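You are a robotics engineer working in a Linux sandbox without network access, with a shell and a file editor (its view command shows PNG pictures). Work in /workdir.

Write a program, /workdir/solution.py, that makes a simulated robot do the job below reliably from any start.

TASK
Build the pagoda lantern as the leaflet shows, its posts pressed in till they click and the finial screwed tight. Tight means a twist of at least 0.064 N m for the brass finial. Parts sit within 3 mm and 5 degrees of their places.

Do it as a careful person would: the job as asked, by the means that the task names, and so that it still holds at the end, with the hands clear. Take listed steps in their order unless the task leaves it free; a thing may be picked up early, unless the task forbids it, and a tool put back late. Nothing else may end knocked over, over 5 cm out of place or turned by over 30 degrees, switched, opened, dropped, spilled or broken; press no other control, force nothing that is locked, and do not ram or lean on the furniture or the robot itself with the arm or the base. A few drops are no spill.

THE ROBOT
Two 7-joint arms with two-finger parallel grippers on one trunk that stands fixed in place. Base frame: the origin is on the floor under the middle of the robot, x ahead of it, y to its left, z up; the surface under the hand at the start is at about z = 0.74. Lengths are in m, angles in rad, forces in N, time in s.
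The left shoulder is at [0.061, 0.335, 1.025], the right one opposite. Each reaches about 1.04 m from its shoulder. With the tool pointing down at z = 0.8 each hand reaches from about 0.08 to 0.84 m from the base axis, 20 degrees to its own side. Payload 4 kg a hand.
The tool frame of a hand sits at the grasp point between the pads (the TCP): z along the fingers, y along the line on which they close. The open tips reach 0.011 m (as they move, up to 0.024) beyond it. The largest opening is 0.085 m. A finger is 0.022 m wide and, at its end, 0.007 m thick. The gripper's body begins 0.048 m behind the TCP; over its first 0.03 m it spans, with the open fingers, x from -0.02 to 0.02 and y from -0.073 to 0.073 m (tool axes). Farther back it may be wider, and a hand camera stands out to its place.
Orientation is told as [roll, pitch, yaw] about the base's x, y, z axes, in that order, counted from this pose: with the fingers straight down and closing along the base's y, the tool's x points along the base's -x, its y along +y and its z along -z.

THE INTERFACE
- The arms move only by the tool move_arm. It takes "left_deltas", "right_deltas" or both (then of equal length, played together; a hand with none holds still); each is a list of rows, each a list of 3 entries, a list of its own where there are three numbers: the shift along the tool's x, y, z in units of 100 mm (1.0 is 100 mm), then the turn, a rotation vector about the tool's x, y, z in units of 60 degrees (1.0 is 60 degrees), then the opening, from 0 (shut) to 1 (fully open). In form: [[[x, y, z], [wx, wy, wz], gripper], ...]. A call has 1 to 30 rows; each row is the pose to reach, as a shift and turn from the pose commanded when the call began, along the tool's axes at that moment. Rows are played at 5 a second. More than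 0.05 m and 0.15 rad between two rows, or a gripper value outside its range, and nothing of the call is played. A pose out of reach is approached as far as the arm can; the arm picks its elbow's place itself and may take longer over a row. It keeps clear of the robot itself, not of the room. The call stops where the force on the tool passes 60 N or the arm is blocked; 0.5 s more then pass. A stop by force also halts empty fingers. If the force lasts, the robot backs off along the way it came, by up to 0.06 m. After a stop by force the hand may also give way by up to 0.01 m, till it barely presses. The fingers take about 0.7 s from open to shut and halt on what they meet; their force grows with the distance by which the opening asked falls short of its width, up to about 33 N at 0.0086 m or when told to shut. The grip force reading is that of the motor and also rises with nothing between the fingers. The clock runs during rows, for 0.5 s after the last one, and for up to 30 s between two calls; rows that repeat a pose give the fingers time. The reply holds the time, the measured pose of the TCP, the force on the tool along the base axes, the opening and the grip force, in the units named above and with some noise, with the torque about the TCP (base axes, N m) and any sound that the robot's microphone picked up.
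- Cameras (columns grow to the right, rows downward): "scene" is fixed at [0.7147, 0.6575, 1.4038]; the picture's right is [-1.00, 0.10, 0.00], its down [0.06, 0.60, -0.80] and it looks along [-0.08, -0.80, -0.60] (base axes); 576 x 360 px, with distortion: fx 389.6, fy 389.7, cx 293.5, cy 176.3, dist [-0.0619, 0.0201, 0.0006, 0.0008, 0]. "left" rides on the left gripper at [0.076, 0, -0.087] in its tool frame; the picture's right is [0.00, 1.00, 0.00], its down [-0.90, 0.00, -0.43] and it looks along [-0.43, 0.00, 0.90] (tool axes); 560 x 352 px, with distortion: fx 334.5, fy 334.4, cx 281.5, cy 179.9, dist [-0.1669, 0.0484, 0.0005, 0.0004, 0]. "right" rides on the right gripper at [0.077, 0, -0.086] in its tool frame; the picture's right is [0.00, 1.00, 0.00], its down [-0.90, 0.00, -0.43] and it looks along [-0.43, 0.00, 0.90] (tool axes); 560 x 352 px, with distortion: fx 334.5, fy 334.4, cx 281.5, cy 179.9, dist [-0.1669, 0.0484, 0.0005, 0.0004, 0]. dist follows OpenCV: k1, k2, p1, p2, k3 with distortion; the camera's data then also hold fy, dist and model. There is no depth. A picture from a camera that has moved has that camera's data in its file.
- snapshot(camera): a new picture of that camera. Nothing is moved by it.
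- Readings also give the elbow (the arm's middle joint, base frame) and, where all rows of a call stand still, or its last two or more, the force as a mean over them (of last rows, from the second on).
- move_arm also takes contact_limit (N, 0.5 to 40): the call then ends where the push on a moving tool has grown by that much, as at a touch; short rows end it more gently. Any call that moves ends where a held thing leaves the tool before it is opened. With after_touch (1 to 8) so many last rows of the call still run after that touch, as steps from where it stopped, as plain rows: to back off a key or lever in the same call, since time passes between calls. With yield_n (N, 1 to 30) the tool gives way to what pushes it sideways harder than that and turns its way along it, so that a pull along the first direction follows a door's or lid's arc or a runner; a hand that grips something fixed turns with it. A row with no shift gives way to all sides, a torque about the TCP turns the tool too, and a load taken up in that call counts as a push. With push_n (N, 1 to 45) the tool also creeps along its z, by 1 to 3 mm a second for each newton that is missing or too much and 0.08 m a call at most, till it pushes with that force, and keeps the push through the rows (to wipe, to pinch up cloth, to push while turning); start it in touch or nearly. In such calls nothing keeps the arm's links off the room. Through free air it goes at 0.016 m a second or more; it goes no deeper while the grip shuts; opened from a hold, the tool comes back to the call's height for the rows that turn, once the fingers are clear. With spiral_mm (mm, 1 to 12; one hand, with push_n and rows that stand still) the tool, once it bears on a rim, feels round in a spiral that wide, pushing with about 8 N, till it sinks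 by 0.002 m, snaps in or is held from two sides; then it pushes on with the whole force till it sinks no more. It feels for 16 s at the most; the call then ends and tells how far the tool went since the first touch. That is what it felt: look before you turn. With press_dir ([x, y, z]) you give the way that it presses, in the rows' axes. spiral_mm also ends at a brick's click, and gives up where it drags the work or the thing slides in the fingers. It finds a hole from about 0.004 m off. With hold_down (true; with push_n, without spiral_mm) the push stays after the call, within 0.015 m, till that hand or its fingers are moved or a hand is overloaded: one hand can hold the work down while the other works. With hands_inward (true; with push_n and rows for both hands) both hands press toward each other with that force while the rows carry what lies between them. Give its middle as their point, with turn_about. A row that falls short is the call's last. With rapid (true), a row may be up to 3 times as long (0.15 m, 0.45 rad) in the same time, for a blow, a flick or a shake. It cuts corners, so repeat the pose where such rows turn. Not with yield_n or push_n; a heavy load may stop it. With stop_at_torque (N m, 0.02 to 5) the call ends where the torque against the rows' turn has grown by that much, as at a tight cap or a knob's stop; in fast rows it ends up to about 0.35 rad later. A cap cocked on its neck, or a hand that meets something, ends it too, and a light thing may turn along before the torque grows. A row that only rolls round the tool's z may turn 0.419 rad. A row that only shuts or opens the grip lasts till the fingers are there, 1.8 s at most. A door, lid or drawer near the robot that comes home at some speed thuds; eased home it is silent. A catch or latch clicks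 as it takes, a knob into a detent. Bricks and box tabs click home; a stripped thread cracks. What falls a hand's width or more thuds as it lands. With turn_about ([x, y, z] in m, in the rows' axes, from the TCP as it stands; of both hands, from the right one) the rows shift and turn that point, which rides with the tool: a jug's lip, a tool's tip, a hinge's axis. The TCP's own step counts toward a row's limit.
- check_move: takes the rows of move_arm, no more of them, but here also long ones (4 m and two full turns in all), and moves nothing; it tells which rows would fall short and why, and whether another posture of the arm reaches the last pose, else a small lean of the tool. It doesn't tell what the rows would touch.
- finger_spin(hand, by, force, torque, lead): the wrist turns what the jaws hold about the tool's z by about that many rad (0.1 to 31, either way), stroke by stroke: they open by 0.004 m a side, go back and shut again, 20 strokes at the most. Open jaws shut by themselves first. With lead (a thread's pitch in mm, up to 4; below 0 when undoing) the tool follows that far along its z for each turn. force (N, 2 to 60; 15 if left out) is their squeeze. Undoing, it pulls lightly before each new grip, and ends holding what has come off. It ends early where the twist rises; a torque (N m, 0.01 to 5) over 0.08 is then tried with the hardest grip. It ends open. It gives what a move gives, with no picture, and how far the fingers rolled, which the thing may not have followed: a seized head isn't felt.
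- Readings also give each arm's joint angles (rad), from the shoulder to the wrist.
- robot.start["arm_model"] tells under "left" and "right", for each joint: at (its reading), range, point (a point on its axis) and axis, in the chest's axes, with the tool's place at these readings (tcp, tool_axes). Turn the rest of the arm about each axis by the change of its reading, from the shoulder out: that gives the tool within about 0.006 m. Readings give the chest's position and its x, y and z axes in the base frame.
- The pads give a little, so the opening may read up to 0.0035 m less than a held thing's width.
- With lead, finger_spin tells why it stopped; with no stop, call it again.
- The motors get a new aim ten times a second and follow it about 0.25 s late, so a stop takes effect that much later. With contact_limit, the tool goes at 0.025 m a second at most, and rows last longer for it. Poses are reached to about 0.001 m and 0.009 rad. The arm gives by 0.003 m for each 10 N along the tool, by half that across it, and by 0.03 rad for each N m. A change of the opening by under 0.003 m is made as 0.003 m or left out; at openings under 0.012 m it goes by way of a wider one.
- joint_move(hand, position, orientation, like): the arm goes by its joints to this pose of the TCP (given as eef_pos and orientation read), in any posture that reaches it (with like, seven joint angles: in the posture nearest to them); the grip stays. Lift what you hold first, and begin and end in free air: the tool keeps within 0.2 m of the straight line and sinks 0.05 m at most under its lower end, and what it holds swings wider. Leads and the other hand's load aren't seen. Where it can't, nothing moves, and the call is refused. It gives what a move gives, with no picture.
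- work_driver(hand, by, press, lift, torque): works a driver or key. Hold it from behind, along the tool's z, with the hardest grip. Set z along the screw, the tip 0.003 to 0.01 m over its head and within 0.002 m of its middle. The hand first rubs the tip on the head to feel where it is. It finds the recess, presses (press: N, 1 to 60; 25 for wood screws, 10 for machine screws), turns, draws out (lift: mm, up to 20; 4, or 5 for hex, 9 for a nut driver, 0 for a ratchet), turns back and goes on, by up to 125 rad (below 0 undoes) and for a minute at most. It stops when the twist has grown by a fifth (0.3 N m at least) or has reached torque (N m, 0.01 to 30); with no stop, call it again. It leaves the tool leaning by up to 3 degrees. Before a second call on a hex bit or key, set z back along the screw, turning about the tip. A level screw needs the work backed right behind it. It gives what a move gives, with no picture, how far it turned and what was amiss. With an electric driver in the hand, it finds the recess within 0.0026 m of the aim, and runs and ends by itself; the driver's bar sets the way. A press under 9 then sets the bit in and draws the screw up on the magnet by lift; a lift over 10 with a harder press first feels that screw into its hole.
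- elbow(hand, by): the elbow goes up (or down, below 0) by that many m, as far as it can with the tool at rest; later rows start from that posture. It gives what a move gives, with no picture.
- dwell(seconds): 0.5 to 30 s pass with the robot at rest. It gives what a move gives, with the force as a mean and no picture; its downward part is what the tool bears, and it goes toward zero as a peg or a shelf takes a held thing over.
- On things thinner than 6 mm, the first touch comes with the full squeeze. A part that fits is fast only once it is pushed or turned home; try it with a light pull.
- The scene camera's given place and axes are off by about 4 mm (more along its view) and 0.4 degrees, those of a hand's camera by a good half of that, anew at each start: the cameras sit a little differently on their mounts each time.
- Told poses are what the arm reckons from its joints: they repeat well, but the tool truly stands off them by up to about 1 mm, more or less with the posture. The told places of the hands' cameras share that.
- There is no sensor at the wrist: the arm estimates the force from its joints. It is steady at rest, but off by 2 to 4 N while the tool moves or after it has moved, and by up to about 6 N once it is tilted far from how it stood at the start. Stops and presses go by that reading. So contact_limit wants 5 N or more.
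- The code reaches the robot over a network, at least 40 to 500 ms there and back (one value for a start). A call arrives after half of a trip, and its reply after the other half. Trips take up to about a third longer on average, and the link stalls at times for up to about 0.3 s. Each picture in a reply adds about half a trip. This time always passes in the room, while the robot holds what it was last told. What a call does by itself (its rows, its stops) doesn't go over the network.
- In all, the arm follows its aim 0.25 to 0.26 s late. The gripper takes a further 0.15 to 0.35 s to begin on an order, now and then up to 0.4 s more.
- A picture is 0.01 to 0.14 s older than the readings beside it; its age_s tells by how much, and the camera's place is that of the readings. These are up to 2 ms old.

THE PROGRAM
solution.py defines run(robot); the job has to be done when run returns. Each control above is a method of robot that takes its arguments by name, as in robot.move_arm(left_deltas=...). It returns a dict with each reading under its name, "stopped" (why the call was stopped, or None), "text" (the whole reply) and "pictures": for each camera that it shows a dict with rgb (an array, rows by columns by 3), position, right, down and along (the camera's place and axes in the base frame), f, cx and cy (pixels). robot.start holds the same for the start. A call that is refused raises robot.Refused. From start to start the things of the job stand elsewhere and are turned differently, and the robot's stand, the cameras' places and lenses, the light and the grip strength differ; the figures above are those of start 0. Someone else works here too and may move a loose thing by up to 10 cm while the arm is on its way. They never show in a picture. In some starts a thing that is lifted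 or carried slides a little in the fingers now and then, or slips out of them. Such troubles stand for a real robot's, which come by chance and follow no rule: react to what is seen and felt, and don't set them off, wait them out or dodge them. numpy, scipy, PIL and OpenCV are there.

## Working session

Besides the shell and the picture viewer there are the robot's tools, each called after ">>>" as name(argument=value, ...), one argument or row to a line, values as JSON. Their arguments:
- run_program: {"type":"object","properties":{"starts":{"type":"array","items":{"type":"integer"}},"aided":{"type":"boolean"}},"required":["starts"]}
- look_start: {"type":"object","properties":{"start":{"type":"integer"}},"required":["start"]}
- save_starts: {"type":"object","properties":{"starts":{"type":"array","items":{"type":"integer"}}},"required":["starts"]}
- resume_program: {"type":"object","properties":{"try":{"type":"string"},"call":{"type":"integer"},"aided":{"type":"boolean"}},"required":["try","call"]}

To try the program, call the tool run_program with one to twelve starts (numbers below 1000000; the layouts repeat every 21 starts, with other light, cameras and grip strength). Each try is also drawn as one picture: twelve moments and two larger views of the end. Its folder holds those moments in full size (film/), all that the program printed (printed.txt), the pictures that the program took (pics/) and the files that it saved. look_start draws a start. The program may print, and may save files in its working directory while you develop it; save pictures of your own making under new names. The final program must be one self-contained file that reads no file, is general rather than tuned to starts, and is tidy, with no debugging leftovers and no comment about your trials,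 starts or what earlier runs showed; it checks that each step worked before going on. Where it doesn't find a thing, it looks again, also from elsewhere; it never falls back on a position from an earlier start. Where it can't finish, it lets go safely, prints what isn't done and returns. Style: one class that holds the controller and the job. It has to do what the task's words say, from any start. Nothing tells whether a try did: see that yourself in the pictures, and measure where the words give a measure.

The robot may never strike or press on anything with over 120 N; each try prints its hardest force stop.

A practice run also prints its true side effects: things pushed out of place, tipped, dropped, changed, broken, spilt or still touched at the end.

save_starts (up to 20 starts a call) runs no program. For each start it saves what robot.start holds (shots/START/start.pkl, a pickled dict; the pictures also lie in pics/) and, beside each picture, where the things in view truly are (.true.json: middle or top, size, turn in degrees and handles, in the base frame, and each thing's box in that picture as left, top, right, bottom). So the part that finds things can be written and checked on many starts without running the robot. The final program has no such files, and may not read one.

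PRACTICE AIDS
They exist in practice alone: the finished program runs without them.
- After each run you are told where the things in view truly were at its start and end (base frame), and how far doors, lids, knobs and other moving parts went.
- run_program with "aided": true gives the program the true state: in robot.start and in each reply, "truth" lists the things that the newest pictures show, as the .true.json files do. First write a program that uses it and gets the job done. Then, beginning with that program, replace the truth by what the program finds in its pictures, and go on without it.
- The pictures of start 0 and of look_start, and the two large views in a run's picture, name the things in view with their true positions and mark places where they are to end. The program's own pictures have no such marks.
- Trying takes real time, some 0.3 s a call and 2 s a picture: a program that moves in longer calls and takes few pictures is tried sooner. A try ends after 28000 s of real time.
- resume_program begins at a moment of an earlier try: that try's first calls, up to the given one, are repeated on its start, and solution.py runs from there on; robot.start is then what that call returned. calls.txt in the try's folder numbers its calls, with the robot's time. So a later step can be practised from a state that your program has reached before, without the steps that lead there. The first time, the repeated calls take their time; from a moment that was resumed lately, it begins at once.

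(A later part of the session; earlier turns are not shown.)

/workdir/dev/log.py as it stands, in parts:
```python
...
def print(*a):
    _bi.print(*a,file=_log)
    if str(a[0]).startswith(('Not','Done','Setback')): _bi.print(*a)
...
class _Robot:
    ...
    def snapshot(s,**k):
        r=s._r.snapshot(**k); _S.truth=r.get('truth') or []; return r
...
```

View /workdir/view/end044.png

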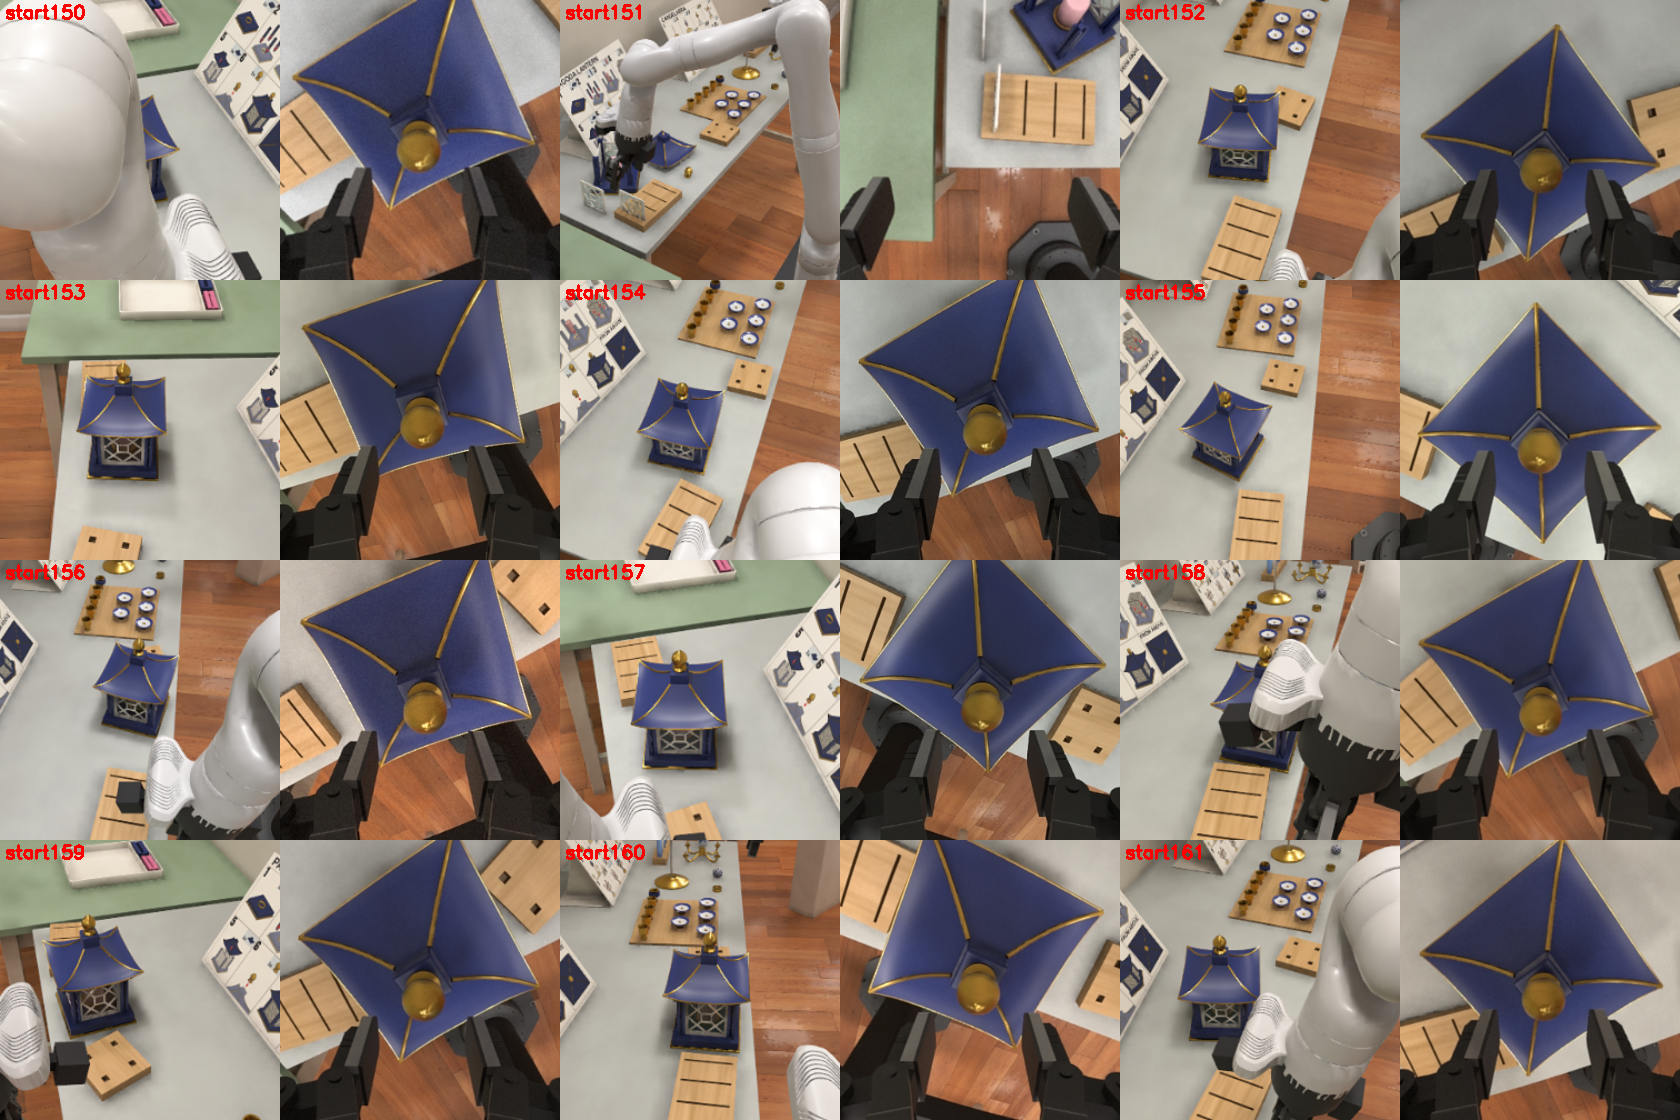

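```bash
cd /workdir
cat > solution.py <<'E'
def run(robot):
    print(robot.start["text"])
    for cam in ("left", "scene"):
        r = robot.snapshot(camera=cam)
    for t in r.get("truth") or []:
        if any(k in t["name"] for k in ("pane", "plinth", "post")):
            print({k: t[k] for k in t if k != "box"})
E
```

```text
(no output)
```

>>> resume_program(
  try="044_start151",
  call=269,
  aided=true,
)

```text
start 151: the program ran to its end; ended at 567 s after 2 calls; force stops 0; side effects: lant pane1 is still touched; picture: runs/045_start151/film.png
truly, at the start (base frame, m): lantern plinth middle [0.765, 0.211, 0.756], turned 6.0 degrees; fretwork pane middle [0.599, 0.325, 0.793], turned -3.0 degrees; fretwork pane middle [0.596, 0.275, 0.793], turned -3.0 degrees; fretwork pane middle [0.593, 0.225, 0.793], turned -3.0 degrees; fretwork pane middle [0.59, 0.175, 0.793], turned -3.0 degrees; pink votive middle [0.569, -0.103, 0.77], turned -32.0 degrees; pagoda roof middle [0.713, -0.008, 0.784], turned -98.0 degrees; grooved post middle [0.572, -0.181, 0.808], turned -89.0 degrees; grooved post middle [0.573, -0.241, 0.808], turned -89.0 degrees; grooved post middle [0.633, -0.241, 0.808], turned -89.0 degrees; grooved post middle [0.632, -0.181, 0.808], turned -89.0 degrees; brass finial middle [0.577, 0.052, 0.754], turned 111.0 degrees; pane block middle [0.595, 0.25, 0.753], turned -93.0 degrees; post block middle [0.603, -0.211, 0.751], turned -89.0 degrees; drip pan middle [0.61, -0.338, 0.765], turned -90.0 degrees; drip pan middle [0.688, -0.381, 0.765], turned -90.0 degrees
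truly, at the end (base frame, m): lantern plinth middle [0.758, 0.198, 0.756], turned 32.0 degrees; fretwork pane middle [0.599, 0.325, 0.793], turned -3.0 degrees; fretwork pane middle [0.714, 0.171, 0.885], turned -58.0 degrees; fretwork pane middle [0.785, 0.156, 0.811], turned 32.0 degrees; fretwork pane middle [0.801, 0.224, 0.811], turned -58.0 degrees; pink votive middle [0.758, 0.198, 0.794], turned 52.0 degrees; pagoda roof middle [0.713, -0.008, 0.784], turned -98.0 degrees; grooved post middle [0.689, 0.214, 0.811], turned 32.0 degrees; grooved post middle [0.827, 0.182, 0.811], turned 32.0 degrees; grooved post middle [0.774, 0.267, 0.811], turned 32.0 degrees; grooved post middle [0.742, 0.129, 0.811], turned -147.0 degrees; brass finial middle [0.577, 0.052, 0.754], turned 111.0 degrees; pane block middle [0.594, 0.25, 0.753], turned -93.0 degrees; drip pan middle [0.61, -0.425, 0.765], turned -90.0 degrees; drip pan middle [0.61, -0.512, 0.765], turned -90.0 degrees; drip pan middle [0.61, -0.338, 0.765], turned -90.0 degrees
time_s: 566.2
left_eef_pos: [0.7105, 0.1736, 0.9156]
left_orientation: [-0.053, 0.208, 2.11]
left_contact_force: [-0.3, 1.8, 1.0]
left_torque: [-0.29, 0.24, 0.17]
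left_opening: 0.0031
left_grip_force: 33.0
left_joint angles: [0.082, 0.852, -0.222, 1.014, 0.058, 1.107, 0.789]
left_elbow: [0.3749, 0.3091, 1.3031]
right_eef_pos: [0.5011, -0.4519, 1.0311]
right_orientation: [0.005, 0.199, -3.136]
right_contact_force: [1.3, 2.7, -2.7]
right_torque: [-0.49, 0.06, 0.08]
right_opening: 0.0852
right_grip_force: 0.2
right_joint angles: [-0.627, 0.269, -0.41, 1.639, 0.073, 1.059, 0.215]
right_elbow: [0.145, -0.399, 1.4309]
left joints allow a turn about the tool's z of: [2.618, -4.363]
chest position: [0.0, 0.0001, 1.0249]
chest axes: [[1.0, 0.0, 0.0], [0.0, 1.0, 0.0], [0.0, 0.0, 1.0]]
stopped in row 3 (left hand): the force on the tool changed by as much as was asked; the commanded pose now lies on the row's line, as far along as the tool got
{'name': 'lantern plinth', 'centre': [0.758, 0.198, 0.756], 'size': [0.144, 0.144, 0.033], 'yaw': 32.0, 'tilt': 0, 'foot_top_z': [0.74, 0.773]}
{'name': 'fretwork pane', 'centre': [0.599, 0.325, 0.793], 'size': [0.091, 0.003, 0.094], 'yaw': -3.0, 'tilt': 0, 'foot_top_z': [0.746, 0.84]}
{'name': 'fretwork pane', 'centre': [0.714, 0.171, 0.885], 'size': [0.091, 0.003, 0.094], 'yaw': -58.0, 'tilt': 3, 'foot_top_z': [0.837, 0.932]}
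{'name': 'fretwork pane', 'centre': [0.785, 0.156, 0.811], 'size': [0.091, 0.003, 0.094], 'yaw': 32.0, 'tilt': 0, 'foot_top_z': [0.764, 0.858]}
{'name': 'fretwork pane', 'centre': [0.801, 0.224, 0.811], 'size': [0.091, 0.003, 0.094], 'yaw': -58.0, 'tilt': 0, 'foot_top_z': [0.764, 0.858]}
{'name': 'grooved post', 'centre': [0.689, 0.214, 0.811], 'size': [0.016, 0.016, 0.117], 'yaw': 32.0, 'tilt': 0, 'foot_top_z': [0.752, 0.869]}
{'name': 'grooved post', 'centre': [0.827, 0.182, 0.811], 'size': [0.016, 0.016, 0.117], 'yaw': 32.0, 'tilt': 0, 'foot_top_z': [0.752, 0.869]}
{'name': 'grooved post', 'centre': [0.774, 0.267, 0.811], 'size': [0.016, 0.016, 0.117], 'yaw': 32.0, 'tilt': 0, 'foot_top_z': [0.752, 0.869]}
{'name': 'grooved post', 'centre': [0.742, 0.129, 0.811], 'size': [0.016, 0.016, 0.117], 'yaw': -147.0, 'tilt': 0, 'foot_top_z': [0.752, 0.869]}
{'name': 'pane block', 'centre': [0.594, 0.25, 0.753], 'size': [0.19, 0.11, 0.026], 'yaw': -93.0, 'tilt': 0, 'foot_top_z': [0.74, 0.766]}
```

>>> resume_program(
  try="044_start151",
  call=266,
  aided=true,
)

```text
start 151: the program ran to its end; ended at 557 s after 2 calls; force stops 0; side effects: lant pane1 is still touched; lant pane1 does not stay where it was left; picture: runs/046_start151/film.png
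truly, at the start (base frame, m): lantern plinth middle [0.765, 0.211, 0.756], turned 6.0 degrees; fretwork pane middle [0.599, 0.325, 0.793], turned -3.0 degrees; fretwork pane middle [0.596, 0.275, 0.793], turned -3.0 degrees; fretwork pane middle [0.593, 0.225, 0.793], turned -3.0 degrees; fretwork pane middle [0.59, 0.175, 0.793], turned -3.0 degrees; pink votive middle [0.569, -0.103, 0.77], turned -32.0 degrees; pagoda roof middle [0.713, -0.008, 0.784], turned -98.0 degrees; grooved post middle [0.572, -0.181, 0.808], turned -89.0 degrees; grooved post middle [0.573, -0.241, 0.808], turned -89.0 degrees; grooved post middle [0.633, -0.241, 0.808], turned -89.0 degrees; grooved post middle [0.632, -0.181, 0.808], turned -89.0 degrees; brass finial middle [0.577, 0.052, 0.754], turned 111.0 degrees; pane block middle [0.595, 0.25, 0.753], turned -93.0 degrees; post block middle [0.603, -0.211, 0.751], turned -89.0 degrees; drip pan middle [0.61, -0.338, 0.765], turned -90.0 degrees; drip pan middle [0.688, -0.381, 0.765], turned -90.0 degrees
truly, at the end (base frame, m): lantern plinth middle [0.758, 0.198, 0.756], turned 32.0 degrees; fretwork pane middle [0.599, 0.325, 0.793], turned -3.0 degrees; fretwork pane middle [0.717, 0.172, 0.913], turned -60.0 degrees; fretwork pane middle [0.784, 0.156, 0.811], turned 32.0 degrees; fretwork pane middle [0.801, 0.224, 0.811], turned -58.0 degrees; pink votive middle [0.758, 0.198, 0.794], turned 52.0 degrees; pagoda roof middle [0.713, -0.008, 0.784], turned -98.0 degrees; grooved post middle [0.689, 0.214, 0.811], turned 32.0 degrees; grooved post middle [0.827, 0.182, 0.811], turned 32.0 degrees; grooved post middle [0.774, 0.267, 0.811], turned 32.0 degrees; grooved post middle [0.742, 0.129, 0.811], turned -147.0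 degrees; brass finial middle [0.577, 0.052, 0.754], turned 111.0 degrees; pane block middle [0.594, 0.25, 0.753], turned -93.0 degrees; drip pan middle [0.61, -0.425, 0.765], turned -90.0 degrees; drip pan middle [0.61, -0.512, 0.765], turned -90.0 degrees; drip pan middle [0.61, -0.338, 0.765], turned -90.0 degrees
time_s: 556.2
left_eef_pos: [0.7148, 0.175, 0.9441]
left_orientation: [0.001, 0.202, 2.101]
left_contact_force: [-3.8, 2.3, 5.9]
left_mean force: [-3.64, 2.13, 4.88]
left_torque: [-0.3, 0.19, 0.22]
left_opening: 0.0031
left_grip_force: 33.2
left_joint angles: [0.072, 0.887, -0.237, 0.85, 0.035, 1.285, 0.822]
left_elbow: [0.384, 0.312, 1.2922]
right_eef_pos: [0.5009, -0.452, 1.031]
right_orientation: [0.005, 0.199, -3.136]
right_contact_force: [1.6, 2.8, -2.4]
right_mean force: [1.6, 2.76, -2.45]
right_torque: [-0.49, 0.04, 0.12]
right_opening: 0.0852
right_grip_force: 0.0
right_joint angles: [-0.627, 0.269, -0.41, 1.639, 0.073, 1.059, 0.215]
right_elbow: [0.1449, -0.399, 1.4309]
left joints allow a turn about the tool's z of: [2.443, -4.189]
chest position: [-0.0002, 0.0001, 1.0249]
chest axes: [[1.0, 0.0, 0.0003], [0.0, 1.0, 0.0], [-0.0003, 0.0, 1.0]]
{'name': 'lantern plinth', 'centre': [0.758, 0.198, 0.756], 'size': [0.144, 0.144, 0.033], 'yaw': 32.0, 'tilt': 0, 'foot_top_z': [0.74, 0.773]}
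{'name': 'fretwork pane', 'centre': [0.599, 0.325, 0.793], 'size': [0.091, 0.003, 0.094], 'yaw': -3.0, 'tilt': 0, 'foot_top_z': [0.746, 0.84]}
{'name': 'fretwork pane', 'centre': [0.717, 0.172, 0.913], 'size': [0.091, 0.003, 0.094], 'yaw': -60.0, 'tilt': 1, 'foot_top_z': [0.866, 0.96]}
{'name': 'fretwork pane', 'centre': [0.784, 0.156, 0.811], 'size': [0.091, 0.003, 0.094], 'yaw': 32.0, 'tilt': 0, 'foot_top_z': [0.764, 0.858]}
{'name': 'fretwork pane', 'centre': [0.801, 0.224, 0.811], 'size': [0.091, 0.003, 0.094], 'yaw': -58.0, 'tilt': 0, 'foot_top_z': [0.764, 0.858]}
{'name': 'grooved post', 'centre': [0.689, 0.214, 0.811], 'size': [0.016, 0.016, 0.117], 'yaw': 32.0, 'tilt': 0, 'foot_top_z': [0.752, 0.869]}
{'name': 'grooved post', 'centre': [0.827, 0.182, 0.811], 'size': [0.016, 0.016, 0.117], 'yaw': 32.0, 'tilt': 0, 'foot_top_z': [0.752, 0.869]}
{'name': 'grooved post', 'centre': [0.774, 0.267, 0.811], 'size': [0.016, 0.016, 0.117], 'yaw': 32.0, 'tilt': 0, 'foot_top_z': [0.752, 0.869]}
{'name': 'grooved post', 'centre': [0.742, 0.129, 0.811], 'size': [0.016, 0.016, 0.117], 'yaw': -147.0, 'tilt': 0, 'foot_top_z': [0.752, 0.869]}
{'name': 'pane block', 'centre': [0.594, 0.25, 0.753], 'size': [0.19, 0.11, 0.026], 'yaw': -93.0, 'tilt': 0, 'foot_top_z': [0.74, 0.766]}
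```

>>> resume_program(
  try="044_start151",
  call=267,
  aided=true,
)

```text
start 151: the program ran to its end; ended at 564 s after 2 calls; force stops 0; side effects: lant pane1 is still touched; picture: runs/047_start151/film.png
truly, at the start (base frame, m): lantern plinth middle [0.765, 0.211, 0.756], turned 6.0 degrees; fretwork pane middle [0.599, 0.325, 0.793], turned -3.0 degrees; fretwork pane middle [0.596, 0.275, 0.793], turned -3.0 degrees; fretwork pane middle [0.593, 0.225, 0.793], turned -3.0 degrees; fretwork pane middle [0.59, 0.175, 0.793], turned -3.0 degrees; pink votive middle [0.569, -0.103, 0.77], turned -32.0 degrees; pagoda roof middle [0.713, -0.008, 0.784], turned -98.0 degrees; grooved post middle [0.572, -0.181, 0.808], turned -89.0 degrees; grooved post middle [0.573, -0.241, 0.808], turned -89.0 degrees; grooved post middle [0.633, -0.241, 0.808], turned -89.0 degrees; grooved post middle [0.632, -0.181, 0.808], turned -89.0 degrees; brass finial middle [0.577, 0.052, 0.754], turned 111.0 degrees; pane block middle [0.595, 0.25, 0.753], turned -93.0 degrees; post block middle [0.603, -0.211, 0.751], turned -89.0 degrees; drip pan middle [0.61, -0.338, 0.765], turned -90.0 degrees; drip pan middle [0.688, -0.381, 0.765], turned -90.0 degrees
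truly, at the end (base frame, m): lantern plinth middle [0.758, 0.198, 0.756], turned 32.0 degrees; fretwork pane middle [0.599, 0.325, 0.793], turned -3.0 degrees; fretwork pane middle [0.714, 0.171, 0.887], turned -58.0 degrees; fretwork pane middle [0.785, 0.156, 0.811], turned 32.0 degrees; fretwork pane middle [0.801, 0.224, 0.811], turned -58.0 degrees; pink votive middle [0.758, 0.198, 0.794], turned 52.0 degrees; pagoda roof middle [0.713, -0.008, 0.784], turned -98.0 degrees; grooved post middle [0.689, 0.214, 0.811], turned 32.0 degrees; grooved post middle [0.827, 0.182, 0.811], turned 32.0 degrees; grooved post middle [0.774, 0.267, 0.811], turned 32.0 degrees; grooved post middle [0.742, 0.129, 0.811], turned -147.0 degrees; brass finial middle [0.577, 0.052, 0.754], turned 111.0 degrees; pane block middle [0.594, 0.25, 0.753], turned -93.0 degrees; drip pan middle [0.61, -0.425, 0.765], turned -90.0 degrees; drip pan middle [0.61, -0.512, 0.765], turned -90.0 degrees; drip pan middle [0.61, -0.338, 0.765], turned -90.0 degrees
time_s: 563.5
left_eef_pos: [0.7103, 0.1736, 0.9178]
left_orientation: [-0.054, 0.208, 2.11]
left_contact_force: [-0.8, 0.6, 0.9]
left_mean force: [-3.07, 1.88, 4.36]
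left_torque: [-0.15, 0.25, 0.22]
left_opening: 0.0031
left_grip_force: 33.2
left_joint angles: [0.084, 0.848, -0.222, 1.014, 0.058, 1.11, 0.789]
left_elbow: [0.374, 0.309, 1.3042]
right_eef_pos: [0.5011, -0.452, 1.0309]
right_orientation: [0.005, 0.199, -3.136]
right_contact_force: [1.7, 2.9, -2.6]
right_mean force: [1.65, 2.78, -2.53]
right_torque: [-0.44, 0.06, 0.1]
right_opening: 0.0852
right_grip_force: 0.0
right_joint angles: [-0.627, 0.269, -0.41, 1.639, 0.073, 1.059, 0.215]
right_elbow: [0.1449, -0.399, 1.4309]
left joints allow a turn about the tool's z of: [2.618, -4.363]
the left tool went since the first touch: [-0.0044, -0.0014, -0.0263]
chest position: [0.0, 0.0001, 1.0249]
chest axes: [[1.0, 0.0, 0.0], [0.0, 1.0, 0.0], [0.0, 0.0, 1.0]]
stopped in row 3 (left hand): it sank and bears again, or is held from two sides; the commanded pose is now the measured one
{'name': 'lantern plinth', 'centre': [0.758, 0.198, 0.756], 'size': [0.144, 0.144, 0.033], 'yaw': 32.0, 'tilt': 0, 'foot_top_z': [0.74, 0.773]}
{'name': 'fretwork pane', 'centre': [0.599, 0.325, 0.793], 'size': [0.091, 0.003, 0.094], 'yaw': -3.0, 'tilt': 0, 'foot_top_z': [0.746, 0.84]}
{'name': 'fretwork pane', 'centre': [0.714, 0.171, 0.887], 'size': [0.091, 0.003, 0.094], 'yaw': -58.0, 'tilt': 3, 'foot_top_z': [0.839, 0.935]}
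{'name': 'fretwork pane', 'centre': [0.785, 0.156, 0.811], 'size': [0.091, 0.003, 0.094], 'yaw': 32.0, 'tilt': 0, 'foot_top_z': [0.764, 0.858]}
{'name': 'fretwork pane', 'centre': [0.801, 0.224, 0.811], 'size': [0.091, 0.003, 0.094], 'yaw': -58.0, 'tilt': 0, 'foot_top_z': [0.764, 0.858]}
{'name': 'grooved post', 'centre': [0.689, 0.214, 0.811], 'size': [0.016, 0.016, 0.117], 'yaw': 32.0, 'tilt': 0, 'foot_top_z': [0.752, 0.869]}
{'name': 'grooved post', 'centre': [0.827, 0.182, 0.811], 'size': [0.016, 0.016, 0.117], 'yaw': 32.0, 'tilt': 0, 'foot_top_z': [0.752, 0.869]}
{'name': 'grooved post', 'centre': [0.774, 0.267, 0.811], 'size': [0.016, 0.016, 0.117], 'yaw': 32.0, 'tilt': 0, 'foot_top_z': [0.752, 0.869]}
{'name': 'grooved post', 'centre': [0.742, 0.129, 0.811], 'size': [0.016, 0.016, 0.117], 'yaw': -147.0, 'tilt': 0, 'foot_top_z': [0.752, 0.869]}
{'name': 'pane block', 'centre': [0.594, 0.25, 0.753], 'size': [0.19, 0.11, 0.026], 'yaw': -93.0, 'tilt': 0, 'foot_top_z': [0.74, 0.766]}
```

>>> resume_program(
  try="044_start151",
  call=278,
  aided=true,
)

```text
start 151: the program ran to its end; ended at 585 s after 2 calls; force stops 0; side effects: lant pane1 is still touched; picture: runs/048_start151/film.png
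truly, at the start (base frame, m): lantern plinth middle [0.765, 0.211, 0.756], turned 6.0 degrees; fretwork pane middle [0.599, 0.325, 0.793], turned -3.0 degrees; fretwork pane middle [0.596, 0.275, 0.793], turned -3.0 degrees; fretwork pane middle [0.593, 0.225, 0.793], turned -3.0 degrees; fretwork pane middle [0.59, 0.175, 0.793], turned -3.0 degrees; pink votive middle [0.569, -0.103, 0.77], turned -32.0 degrees; pagoda roof middle [0.713, -0.008, 0.784], turned -98.0 degrees; grooved post middle [0.572, -0.181, 0.808], turned -89.0 degrees; grooved post middle [0.573, -0.241, 0.808], turned -89.0 degrees; grooved post middle [0.633, -0.241, 0.808], turned -89.0 degrees; grooved post middle [0.632, -0.181, 0.808], turned -89.0 degrees; brass finial middle [0.577, 0.052, 0.754], turned 111.0 degrees; pane block middle [0.595, 0.25, 0.753], turned -93.0 degrees; post block middle [0.603, -0.211, 0.751], turned -89.0 degrees; drip pan middle [0.61, -0.338, 0.765], turned -90.0 degrees; drip pan middle [0.688, -0.381, 0.765], turned -90.0 degrees
truly, at the end (base frame, m): lantern plinth middle [0.758, 0.198, 0.756], turned 32.0 degrees; fretwork pane middle [0.599, 0.325, 0.793], turned -3.0 degrees; fretwork pane middle [0.724, 0.344, 0.787], turned -1.0 degrees; fretwork pane middle [0.784, 0.156, 0.811], turned 32.0 degrees; fretwork pane middle [0.801, 0.224, 0.811], turned -58.0 degrees; pink votive middle [0.758, 0.198, 0.794], turned 52.0 degrees; pagoda roof middle [0.713, -0.008, 0.784], turned -98.0 degrees; grooved post middle [0.689, 0.215, 0.811], turned 32.0 degrees; grooved post middle [0.774, 0.267, 0.811], turned 32.0 degrees; grooved post middle [0.742, 0.129, 0.811], turned -147.0 degrees; brass finial middle [0.577, 0.052, 0.754], turned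 111.0 degrees; pane block middle [0.594, 0.25, 0.753], turned -93.0 degrees; drip pan middle [0.61, -0.425, 0.765], turned -90.0 degrees; drip pan middle [0.61, -0.512, 0.765], turned -90.0 degrees; drip pan middle [0.61, -0.338, 0.765], turned -90.0 degrees; drip pan middle [0.688, -0.469, 0.765], turned -90.0 degrees
time_s: 584.8
left_eef_pos: [0.7193, 0.3444, 0.8139]
left_orientation: [0.0, 0.202, 3.119]
left_contact_force: [-0.7, 1.6, 0.8]
left_mean force: [-0.6, 1.62, 0.68]
left_torque: [-0.22, -0.03, 0.09]
left_opening: 0.0031
left_grip_force: 33.2
left_joint angles: [-0.017, 0.906, 0.024, 1.225, -0.042, 0.81, 0.079]
left_elbow: [0.391, 0.341, 1.2842]
right_eef_pos: [0.5011, -0.452, 1.0309]
right_orientation: [0.005, 0.199, -3.136]
right_contact_force: [1.1, 2.2, -2.6]
right_mean force: [1.22, 2.25, -2.57]
right_torque: [-0.16, -0.07, -0.03]
right_opening: 0.0852
right_grip_force: 0.0
right_joint angles: [-0.627, 0.269, -0.408, 1.639, 0.073, 1.059, 0.215]
right_elbow: [0.1449, -0.399, 1.4309]
left joints allow a turn about the tool's z of: [3.491, -3.665]
chest position: [0.0, 0.0001, 1.0249]
chest axes: [[1.0, 0.0, 0.0], [0.0, 1.0, 0.0], [0.0, 0.0, 1.0]]
{'name': 'lantern plinth', 'centre': [0.758, 0.198, 0.756], 'size': [0.144, 0.144, 0.033], 'yaw': 32.0, 'tilt': 0, 'foot_top_z': [0.74, 0.773]}
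{'name': 'fretwork pane', 'centre': [0.599, 0.325, 0.793], 'size': [0.091, 0.003, 0.094], 'yaw': -3.0, 'tilt': 0, 'foot_top_z': [0.746, 0.84]}
{'name': 'fretwork pane', 'centre': [0.724, 0.344, 0.787], 'size': [0.091, 0.003, 0.094], 'yaw': -1.0, 'tilt': 0, 'foot_top_z': [0.74, 0.834]}
{'name': 'fretwork pane', 'centre': [0.784, 0.156, 0.811], 'size': [0.091, 0.003, 0.094], 'yaw': 32.0, 'tilt': 0, 'foot_top_z': [0.764, 0.858]}
{'name': 'fretwork pane', 'centre': [0.801, 0.224, 0.811], 'size': [0.091, 0.003, 0.094], 'yaw': -58.0, 'tilt': 0, 'foot_top_z': [0.764, 0.858]}
{'name': 'grooved post', 'centre': [0.689, 0.215, 0.811], 'size': [0.016, 0.016, 0.117], 'yaw': 32.0, 'tilt': 0, 'foot_top_z': [0.752, 0.869]}
{'name': 'grooved post', 'centre': [0.774, 0.267, 0.811], 'size': [0.016, 0.016, 0.117], 'yaw': 32.0, 'tilt': 0, 'foot_top_z': [0.752, 0.869]}
{'name': 'grooved post', 'centre': [0.742, 0.129, 0.811], 'size': [0.016, 0.016, 0.117], 'yaw': -147.0, 'tilt': 0, 'foot_top_z': [0.752, 0.869]}
{'name': 'pane block', 'centre': [0.594, 0.25, 0.753], 'size': [0.19, 0.11, 0.026], 'yaw': -93.0, 'tilt': 0, 'foot_top_z': [0.74, 0.766]}
```

>>> resume_program(
  try="044_start151",
  call=279,
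  aided=true,
)

```text
start 151: the program ran to its end; ended at 589 s after 2 calls; force stops 0; side effects: lant pane1 is still touched; picture: runs/049_start151/film.png
truly, at the start (base frame, m): lantern plinth middle [0.765, 0.211, 0.756], turned 6.0 degrees; fretwork pane middle [0.599, 0.325, 0.793], turned -3.0 degrees; fretwork pane middle [0.596, 0.275, 0.793], turned -3.0 degrees; fretwork pane middle [0.593, 0.225, 0.793], turned -3.0 degrees; fretwork pane middle [0.59, 0.175, 0.793], turned -3.0 degrees; pink votive middle [0.569, -0.103, 0.77], turned -32.0 degrees; pagoda roof middle [0.713, -0.008, 0.784], turned -98.0 degrees; grooved post middle [0.572, -0.181, 0.808], turned -89.0 degrees; grooved post middle [0.573, -0.241, 0.808], turned -89.0 degrees; grooved post middle [0.633, -0.241, 0.808], turned -89.0 degrees; grooved post middle [0.632, -0.181, 0.808], turned -89.0 degrees; brass finial middle [0.577, 0.052, 0.754], turned 111.0 degrees; pane block middle [0.595, 0.25, 0.753], turned -93.0 degrees; post block middle [0.603, -0.211, 0.751], turned -89.0 degrees; drip pan middle [0.61, -0.338, 0.765], turned -90.0 degrees; drip pan middle [0.688, -0.381, 0.765], turned -90.0 degrees
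truly, at the end (base frame, m): lantern plinth middle [0.758, 0.198, 0.756], turned 32.0 degrees; fretwork pane middle [0.599, 0.325, 0.793], turned -3.0 degrees; fretwork pane middle [0.717, 0.172, 0.957], turned -60.0 degrees; fretwork pane middle [0.784, 0.156, 0.811], turned 32.0 degrees; fretwork pane middle [0.801, 0.224, 0.811], turned -58.0 degrees; pink votive middle [0.758, 0.198, 0.794], turned 52.0 degrees; pagoda roof middle [0.713, -0.008, 0.784], turned -98.0 degrees; grooved post middle [0.689, 0.215, 0.811], turned 32.0 degrees; grooved post middle [0.827, 0.182, 0.811], turned 32.0 degrees; grooved post middle [0.774, 0.267, 0.811], turned 32.0 degrees; grooved post middle [0.742, 0.129, 0.811], turned -147.0 degrees; brass finial middle [0.577, 0.052, 0.754], turned 111.0 degrees; pane block middle [0.594, 0.25, 0.753], turned -93.0 degrees; drip pan middle [0.61, -0.425, 0.765], turned -90.0 degrees; drip pan middle [0.61, -0.512, 0.765], turned -90.0 degrees; drip pan middle [0.61, -0.338, 0.765], turned -90.0 degrees
time_s: 588.5
left_eef_pos: [0.7143, 0.1754, 0.9837]
left_orientation: [0.0, 0.201, 2.1]
left_contact_force: [-0.5, 1.9, 2.1]
left_torque: [-0.2, 0.08, 0.15]
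left_opening: 0.0031
left_grip_force: 33.0
left_joint angles: [0.077, 0.869, -0.244, 0.756, 0.04, 1.393, 0.813]
left_elbow: [0.3799, 0.3111, 1.2981]
right_eef_pos: [0.501, -0.452, 1.0311]
right_orientation: [0.005, 0.199, -3.136]
right_contact_force: [1.7, 2.0, -2.8]
right_torque: [-0.16, -0.05, -0.03]
right_opening: 0.0852
right_grip_force: 0.2
right_joint angles: [-0.627, 0.269, -0.408, 1.641, 0.073, 1.059, 0.215]
right_elbow: [0.145, -0.399, 1.4309]
left joints allow a turn about the tool's z of: [2.443, -4.189]
chest position: [0.0, 0.0001, 1.0249]
chest axes: [[1.0, -0.0001, 0.0], [0.0001, 1.0, 0.0], [0.0, 0.0, 1.0]]
{'name': 'lantern plinth', 'centre': [0.758, 0.198, 0.756], 'size': [0.144, 0.144, 0.033], 'yaw': 32.0, 'tilt': 0, 'foot_top_z': [0.74, 0.773]}
{'name': 'fretwork pane', 'centre': [0.599, 0.325, 0.793], 'size': [0.091, 0.003, 0.094], 'yaw': -3.0, 'tilt': 0, 'foot_top_z': [0.746, 0.84]}
{'name': 'fretwork pane', 'centre': [0.717, 0.172, 0.957], 'size': [0.091, 0.003, 0.094], 'yaw': -60.0, 'tilt': 0, 'foot_top_z': [0.91, 1.004]}
{'name': 'fretwork pane', 'centre': [0.784, 0.156, 0.811], 'size': [0.091, 0.003, 0.094], 'yaw': 32.0, 'tilt': 0, 'foot_top_z': [0.764, 0.858]}
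{'name': 'fretwork pane', 'centre': [0.801, 0.224, 0.811], 'size': [0.091, 0.003, 0.094], 'yaw': -58.0, 'tilt': 0, 'foot_top_z': [0.764, 0.858]}
{'name': 'grooved post', 'centre': [0.689, 0.215, 0.811], 'size': [0.016, 0.016, 0.117], 'yaw': 32.0, 'tilt': 0, 'foot_top_z': [0.752, 0.869]}
{'name': 'grooved post', 'centre': [0.827, 0.182, 0.811], 'size': [0.016, 0.016, 0.117], 'yaw': 32.0, 'tilt': 0, 'foot_top_z': [0.752, 0.869]}
{'name': 'grooved post', 'centre': [0.774, 0.267, 0.811], 'size': [0.016, 0.016, 0.117], 'yaw': 32.0, 'tilt': 0, 'foot_top_z': [0.752, 0.869]}
{'name': 'grooved post', 'centre': [0.742, 0.129, 0.811], 'size': [0.016, 0.016, 0.117], 'yaw': -147.0, 'tilt': 0, 'foot_top_z': [0.752, 0.869]}
{'name': 'pane block', 'centre': [0.594, 0.25, 0.753], 'size': [0.19, 0.11, 0.026], 'yaw': -93.0, 'tilt': 0, 'foot_top_z': [0.74, 0.766]}
```

```bash
cd /workdir; cp dev/solution_044.py solution.py; cat dev/lib2.py; cat src/d1_fit.py
```

```text
import sys,pickle,os,glob
os.environ['OMP_NUM_THREADS']='1'
sys.path.insert(0,'/workdir/dev')
import numpy as np, cv2
np.set_printoptions(suppress=True,linewidth=200,precision=4)
import final as F
from final import *
def load(run,n):
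    d=pickle.load(open('/workdir/runs/%s/v%03d.pkl'%(run,n),'rb'))
    v=Record(**d['view']); v.rgb=v.rgb.astype(np.float32)
    b=LanternBuilder.__new__(LanternBuilder)
    b.things=[Record(kind=k,pose=p,holder=h,home=m,last_held=None,short=0) for k,p,h,m in d['things']]
    for t in b.things:
        if t.holder is not None: t.holder=b.things[t.holder]
    b.plinth=b.things[0]; b.mount=d['mount']; b.balance=d['balance']; b.reading={'time_s':d['time']}
    b.held=d['held'] and Record(hand=v.hand,thing=b.things[d['held'][0]],grip=d['held'][1])
    return b,v
def draw(b,v,things,scale=2,col=(0,0,255)):
    im=cv2.resize(v.rgb.astype(np.uint8)[...,::-1],None,fx=scale,fy=scale,interpolation=cv2.INTER_CUBIC).copy()
    m=b.outline(v,things)
    for p in m.pixels: cv2.circle(im,tuple(int(x) for x in ((p+.5)*scale-.5).round()),1,col,-1)
    return im

    # ---------------------------------------------------------------- fitting shapes to pictures

    def look(self, hand):
        """Takes a picture with a hand's camera; a held thing is taken to have moved along with that camera."""
        self.call("snapshot", camera=hand)
        picture = self.reading["pictures"][hand]
        lens = np.array([[picture["f"], 0, picture["cx"]], [0, picture["fy"], picture["cy"]], [0, 0, 1]])
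        view = Record(hand=hand, rgb=picture["rgb"].astype(np.float32), told=told_camera(picture), lens=lens,
                      distortion=np.array(picture["dist"], float), opening=self.reading[hand + "_opening"],
                      tool=self.measured(hand))
        if self.held:
            self.held.thing.pose = view.told @ self.rig[hand] @ np.linalg.inv(self.held.grip)
            self.held.grip = np.linalg.inv(self.held.thing.pose) @ view.tool
        self.rig[hand] = np.linalg.inv(view.told) @ view.tool
        return view

    def camera(self, view):
        return view.told @ self.mount[view.hand]

    def sample(self, view, pixels):
        """The picture's colours at pixels, balanced so that the table is grey."""
        columns, rows = np.moveaxis(pixels.astype(np.float32), -1, 0)
        colours = cv2.remap(view.rgb, columns, rows, cv2.INTER_LINEAR, borderMode=cv2.BORDER_REPLICATE)
        return colours * self.balance[view.hand]

    def scene(self, view, things):
        """The bodies in a picture: the given things, then all others, then the hand."""
        others = [other for other in self.things if not any(other is thing for thing in things)]
        return [(thing.pose, SHAPES[thing.kind]) for thing in things + others] + [(view.tool, hand_shape(view.opening))]

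    def outline(self, view, things):
        """Points on the things' visible outlines, with their pixels, normals and the colours on both sides."""
        camera, points, tangents, inner = self.camera(view), [], [], []
        for thing in things:
            for piece in SHAPES[thing.kind]:
                corners = placed(thing.pose, piece.points)
                local = (corners - camera[:3, 3]) @ camera[:3, :3]
                if piece.sharp and local[:, 2].min() > 0.02:
                    flat = (local[:, :2] / local[:, 2:] * view.lens[0, 0]).astype(np.float32)
                    ring = cv2.convexHull(flat, returnPoints=False).ravel()
                    ring = np.append(ring, ring[0])
                    lengths = np.append(0, np.cumsum(np.linalg.norm(np.diff(flat[ring], axis=0), axis=1)))
                    side, share = np.divmod(np.interp(np.arange(1, lengths[-1], 3), lengths, range(len(ring))), 1)
                    start, end = corners[ring[side.astype(int)]], corners[ring[side.astype(int) + 1]]
                    points += list(start + share[:, None] * (end - start))
                    tangents += list(unit(end - start))
                    inner += [piece.colour] * len(side)
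        points, tangents, inner = np.reshape(points, (-1, 3)), np.reshape(tangents, (-1, 3)), np.array(inner, "U5")
        pixels = project(view, camera, points)
        normals = unit(project(view, camera, points + 1e-4 * tangents) - pixels) @ [[0, -1], [1, 0]]
        shown = np.flatnonzero(((pixels > 3) & (pixels < np.array(view.rgb.shape[1::-1]) - 4)).all(1))
        outer = inner.copy()
        if len(shown):
            probes = pixels[shown] + np.array([-1.6, 0.3, 2.0])[:, None, None] * normals[shown]
            hits = cast(camera[:3, 3], rays_through(view, camera, probes), self.scene(view, things))
            owner, colour, depth = (hit.reshape(3, -1) for hit in hits)
            outer[shown] = colour[2]
            far = np.linalg.norm(points[shown] - camera[:3, 3], axis=1)
            shown = shown[(owner[0] < len(things)) & (colour[0] == inner[shown]) & (depth[0] > far - 0.03)
                          & (colour[1:] != inner[shown]).all(0) & (colour != "hand").all(0)]
        return Record(points=points[shown], pixels=pixels[shown], normals=normals[shown],
                      inner=inner[shown], outer=outer[shown])

    def edges(self, view, things, reach):
        """Looks across the things' outlines, as far as the reach, for the edges that the picture has."""
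        marks = self.outline(view, things)
        marks.found = np.zeros(len(marks.points), bool)
        if not len(marks.points):
            return marks
        far = np.linalg.norm(marks.points.mean(0) - view.told[:3, 3])
        span = max(reach * view.lens[0, 0] / far, 2.0)
        steps = np.arange(-span - 1.5, span + 1.51, 0.25)
        lines = marks.pixels[:, None] + steps[:, None] * marks.normals[:, None]
        along = marks.normals[:, None, ::-1] * (1, -1)
        colours = sum(self.sample(view, lines + shift * along) for shift in (-1, 0, 1)) / 3
        change = np.zeros(colours[:, 12:, 0].shape)
        for names, sign in ((marks.inner, 1), (marks.outer, -1)):
            for name in set(names):
                like = likeness(colours[names == name], name or "table")
                change[names == name] += np.maximum(sign * (like[:, :-12] - like[:, 12:]), 0)
        slope = 4 * np.linalg.norm(gaussian_filter1d(colours, 2.4, axis=1, order=1), axis=-1)[:, 6:-6]
        peak = (slope[:, 1:-1] >= slope[:, :-2]) & (slope[:, 1:-1] > slope[:, 2:])
        strength = peak * (slope * np.minimum(change, 1))[:, 1:-1]
        best = (strength / (1 + (steps[7:-7] / span) ** 2)).argmax(1)
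        before, at, after = (np.take_along_axis(slope, best[:, None] + step, 1)[:, 0] for step in range(3))
        offsets = steps[best + 7] + 0.125 * (before - after) / np.minimum(before - 2 * at + after, -1e-6)
        marks.pixels = marks.pixels + offsets[:, None] * marks.normals
        marks.found = strength[np.arange(len(best)), best] > 4
        return marks

    def fit(self, thing, views, slack, reach=0.008, mount_slack=0.0):
        """Moves a thing and what it holds till their outlines lie on the pictures' edges; tells the share that does.

        The slack says how freely it shifts along, and turns about, the base's axes; the mount's slack says
        the same of the camera of the first view.
        """
        things = self.group(thing)
        hand, scales = views[0].hand, np.concatenate([slack, mount_slack * np.ones(6)])
        for share in (1, 0.6, 0.3, 0.1, 0.05):
            marks = [self.edges(view, things, share * reach) for view in views]
            pivot = pose(*middle(thing))

            def errors(change):
                motion, mount = pivot @ nudge(change[:6]) @ np.linalg.inv(pivot), nudge(change[6:])
                return np.concatenate([((project(view, self.camera(view) @ mount, placed(motion, mark.points))
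                                         - mark.pixels) * mark.normals).sum(1)[mark.found]
                                       for view, mark in zip(views, marks)])

            start, step = errors(np.zeros(12)), np.zeros(12)
            slopes = np.column_stack([(errors(0.01 * change) - start) / 0.01 for change in np.diag(scales)])
            for width in np.geomspace(max(2 * np.abs(start).mean() if len(start) else 0, 0.5), 0.4 + share, 8):
                weighted = slopes.T / (1 + ((start + slopes @ step) / width) ** 2)
                step = np.linalg.solve(weighted @ slopes + np.eye(12), -weighted @ start)
            left = errors(step * scales)
            self.put(thing, pivot @ nudge((step * scales)[:6]) @ np.linalg.inv(pivot) @ thing.pose)
            self.mount[hand] = self.mount[hand] @ nudge((step * scales)[6:])
        return (abs(left) < 1).sum() / max(sum(len(mark.found) for mark in marks), 20)

    def best_fit(self, thing, starts, views, slack, reach):
        """Fits a single part from each of several poses, leaves it at the best fit and tells that one's share."""
        fits = []
        for start in starts:
            thing.pose = start
            fits.append((self.fit(thing, views, slack, reach), thing.pose))
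        share, thing.pose = max(fits, key=lambda fit: fit[0])
        return share
```

```bash
cd /workdir; for r in 023 024 025 032 035 036 042; do for d in runs/${r}_start*; do [ -f $d/log.txt ] && awk -v d=$d '/take pane/{n++; on=1} /take (roof|post|votive|finial)/{on=0} on&&/ push /{p++} /regrip_pane/{g++} END{printf "%s panes %d pushes %d regrips %d; ", substr(d,6), n,p,g}' $d/log.txt; done; echo; done; grep -h "lower pane" runs/0{35,42}_start*/log.txt | awk '{printf "%s ", $5}'
```

```text
023_start14 panes 4 pushes 0 regrips 0; 023_start15 panes 4 pushes 2 regrips 0; 023_start16 panes 6 pushes 0 regrips 0; 023_start17 panes 4 pushes 0 regrips 0; 023_start18 panes 4 pushes 4 regrips 0; 023_start19 panes 4 pushes 1 regrips 0; 023_start35 panes 4 pushes 1 regrips 0; 023_start36 panes 4 pushes 2 regrips 0; 023_start37 panes 4 pushes 0 regrips 0; 023_start38 panes 4 pushes 0 regrips 0; 023_start39 panes 6 pushes 5 regrips 0; 023_start40 panes 4 pushes 2 regrips 0; 
024_start42 panes 4 pushes 0 regrips 0; 024_start43 panes 0 pushes 0 regrips 0; 024_start44 panes 0 pushes 0 regrips 0; 024_start45 panes 0 pushes 0 regrips 0; 024_start46 panes 0 pushes 0 regrips 0; 024_start47 panes 0 pushes 0 regrips 0; 024_start48 panes 0 pushes 0 regrips 0; 024_start49 panes 0 pushes 0 regrips 0; 
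025_start43 panes 4 pushes 1 regrips 0; 025_start45 panes 0 pushes 0 regrips 0; 025_start46 panes 4 pushes 2 regrips 0; 025_start48 panes 0 pushes 0 regrips 0; 025_start49 panes 4 pushes 2 regrips 0; 025_start50 panes 4 pushes 3 regrips 0; 025_start51 panes 0 pushes 0 regrips 0; 025_start52 panes 0 pushes 0 regrips 0; 025_start53 panes 0 pushes 0 regrips 0; 
032_start91 panes 0 pushes 0 regrips 1; 
035_start126 panes 5 pushes 4 regrips 0; 035_start127 panes 4 pushes 0 regrips 0; 035_start128 panes 4 pushes 4 regrips 0; 035_start129 panes 4 pushes 5 regrips 0; 035_start130 panes 4 pushes 0 regrips 0; 035_start131 panes 4 pushes 1 regrips 0; 035_start132 panes 5 pushes 9 regrips 2; 035_start133 panes 4 pushes 2 regrips 0; 035_start134 panes 4 pushes 0 regrips 0; 035_start135 panes 4 pushes 3 regrips 1; 035_start136 panes 7 pushes 3 regrips 0; 035_start137 panes 4 pushes 2 regrips 0; 
036_start133 panes 0 pushes 0 regrips 0; 
042_start140 panes 3 pushes 1 regrips 0; 042_start147 panes 4 pushes 2 regrips 0; 
-0.6 0.7 0.8 -0.3 -1.3 0.2 1.0 0.2 -0.5 0.3 0.4 0.1 -0.2 0.5 2.3 0.5 0.1 1.0 0.2 0.7 -0.4 3.7 -0.3 0.0 2.3 76.3 0.0 80.6 3.7 6.6 0.1 1.3 0.4 0.5 -0.7 0.1 0.4 0.1 1.4 -0.1 98.0 0.4 0.5 -1.0 1.0 1.0 -0.0 2.6 -0.4 0.5 1.1 1.2 2.8 -0.4 1.2 0.0 0.4 -0.1 
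```

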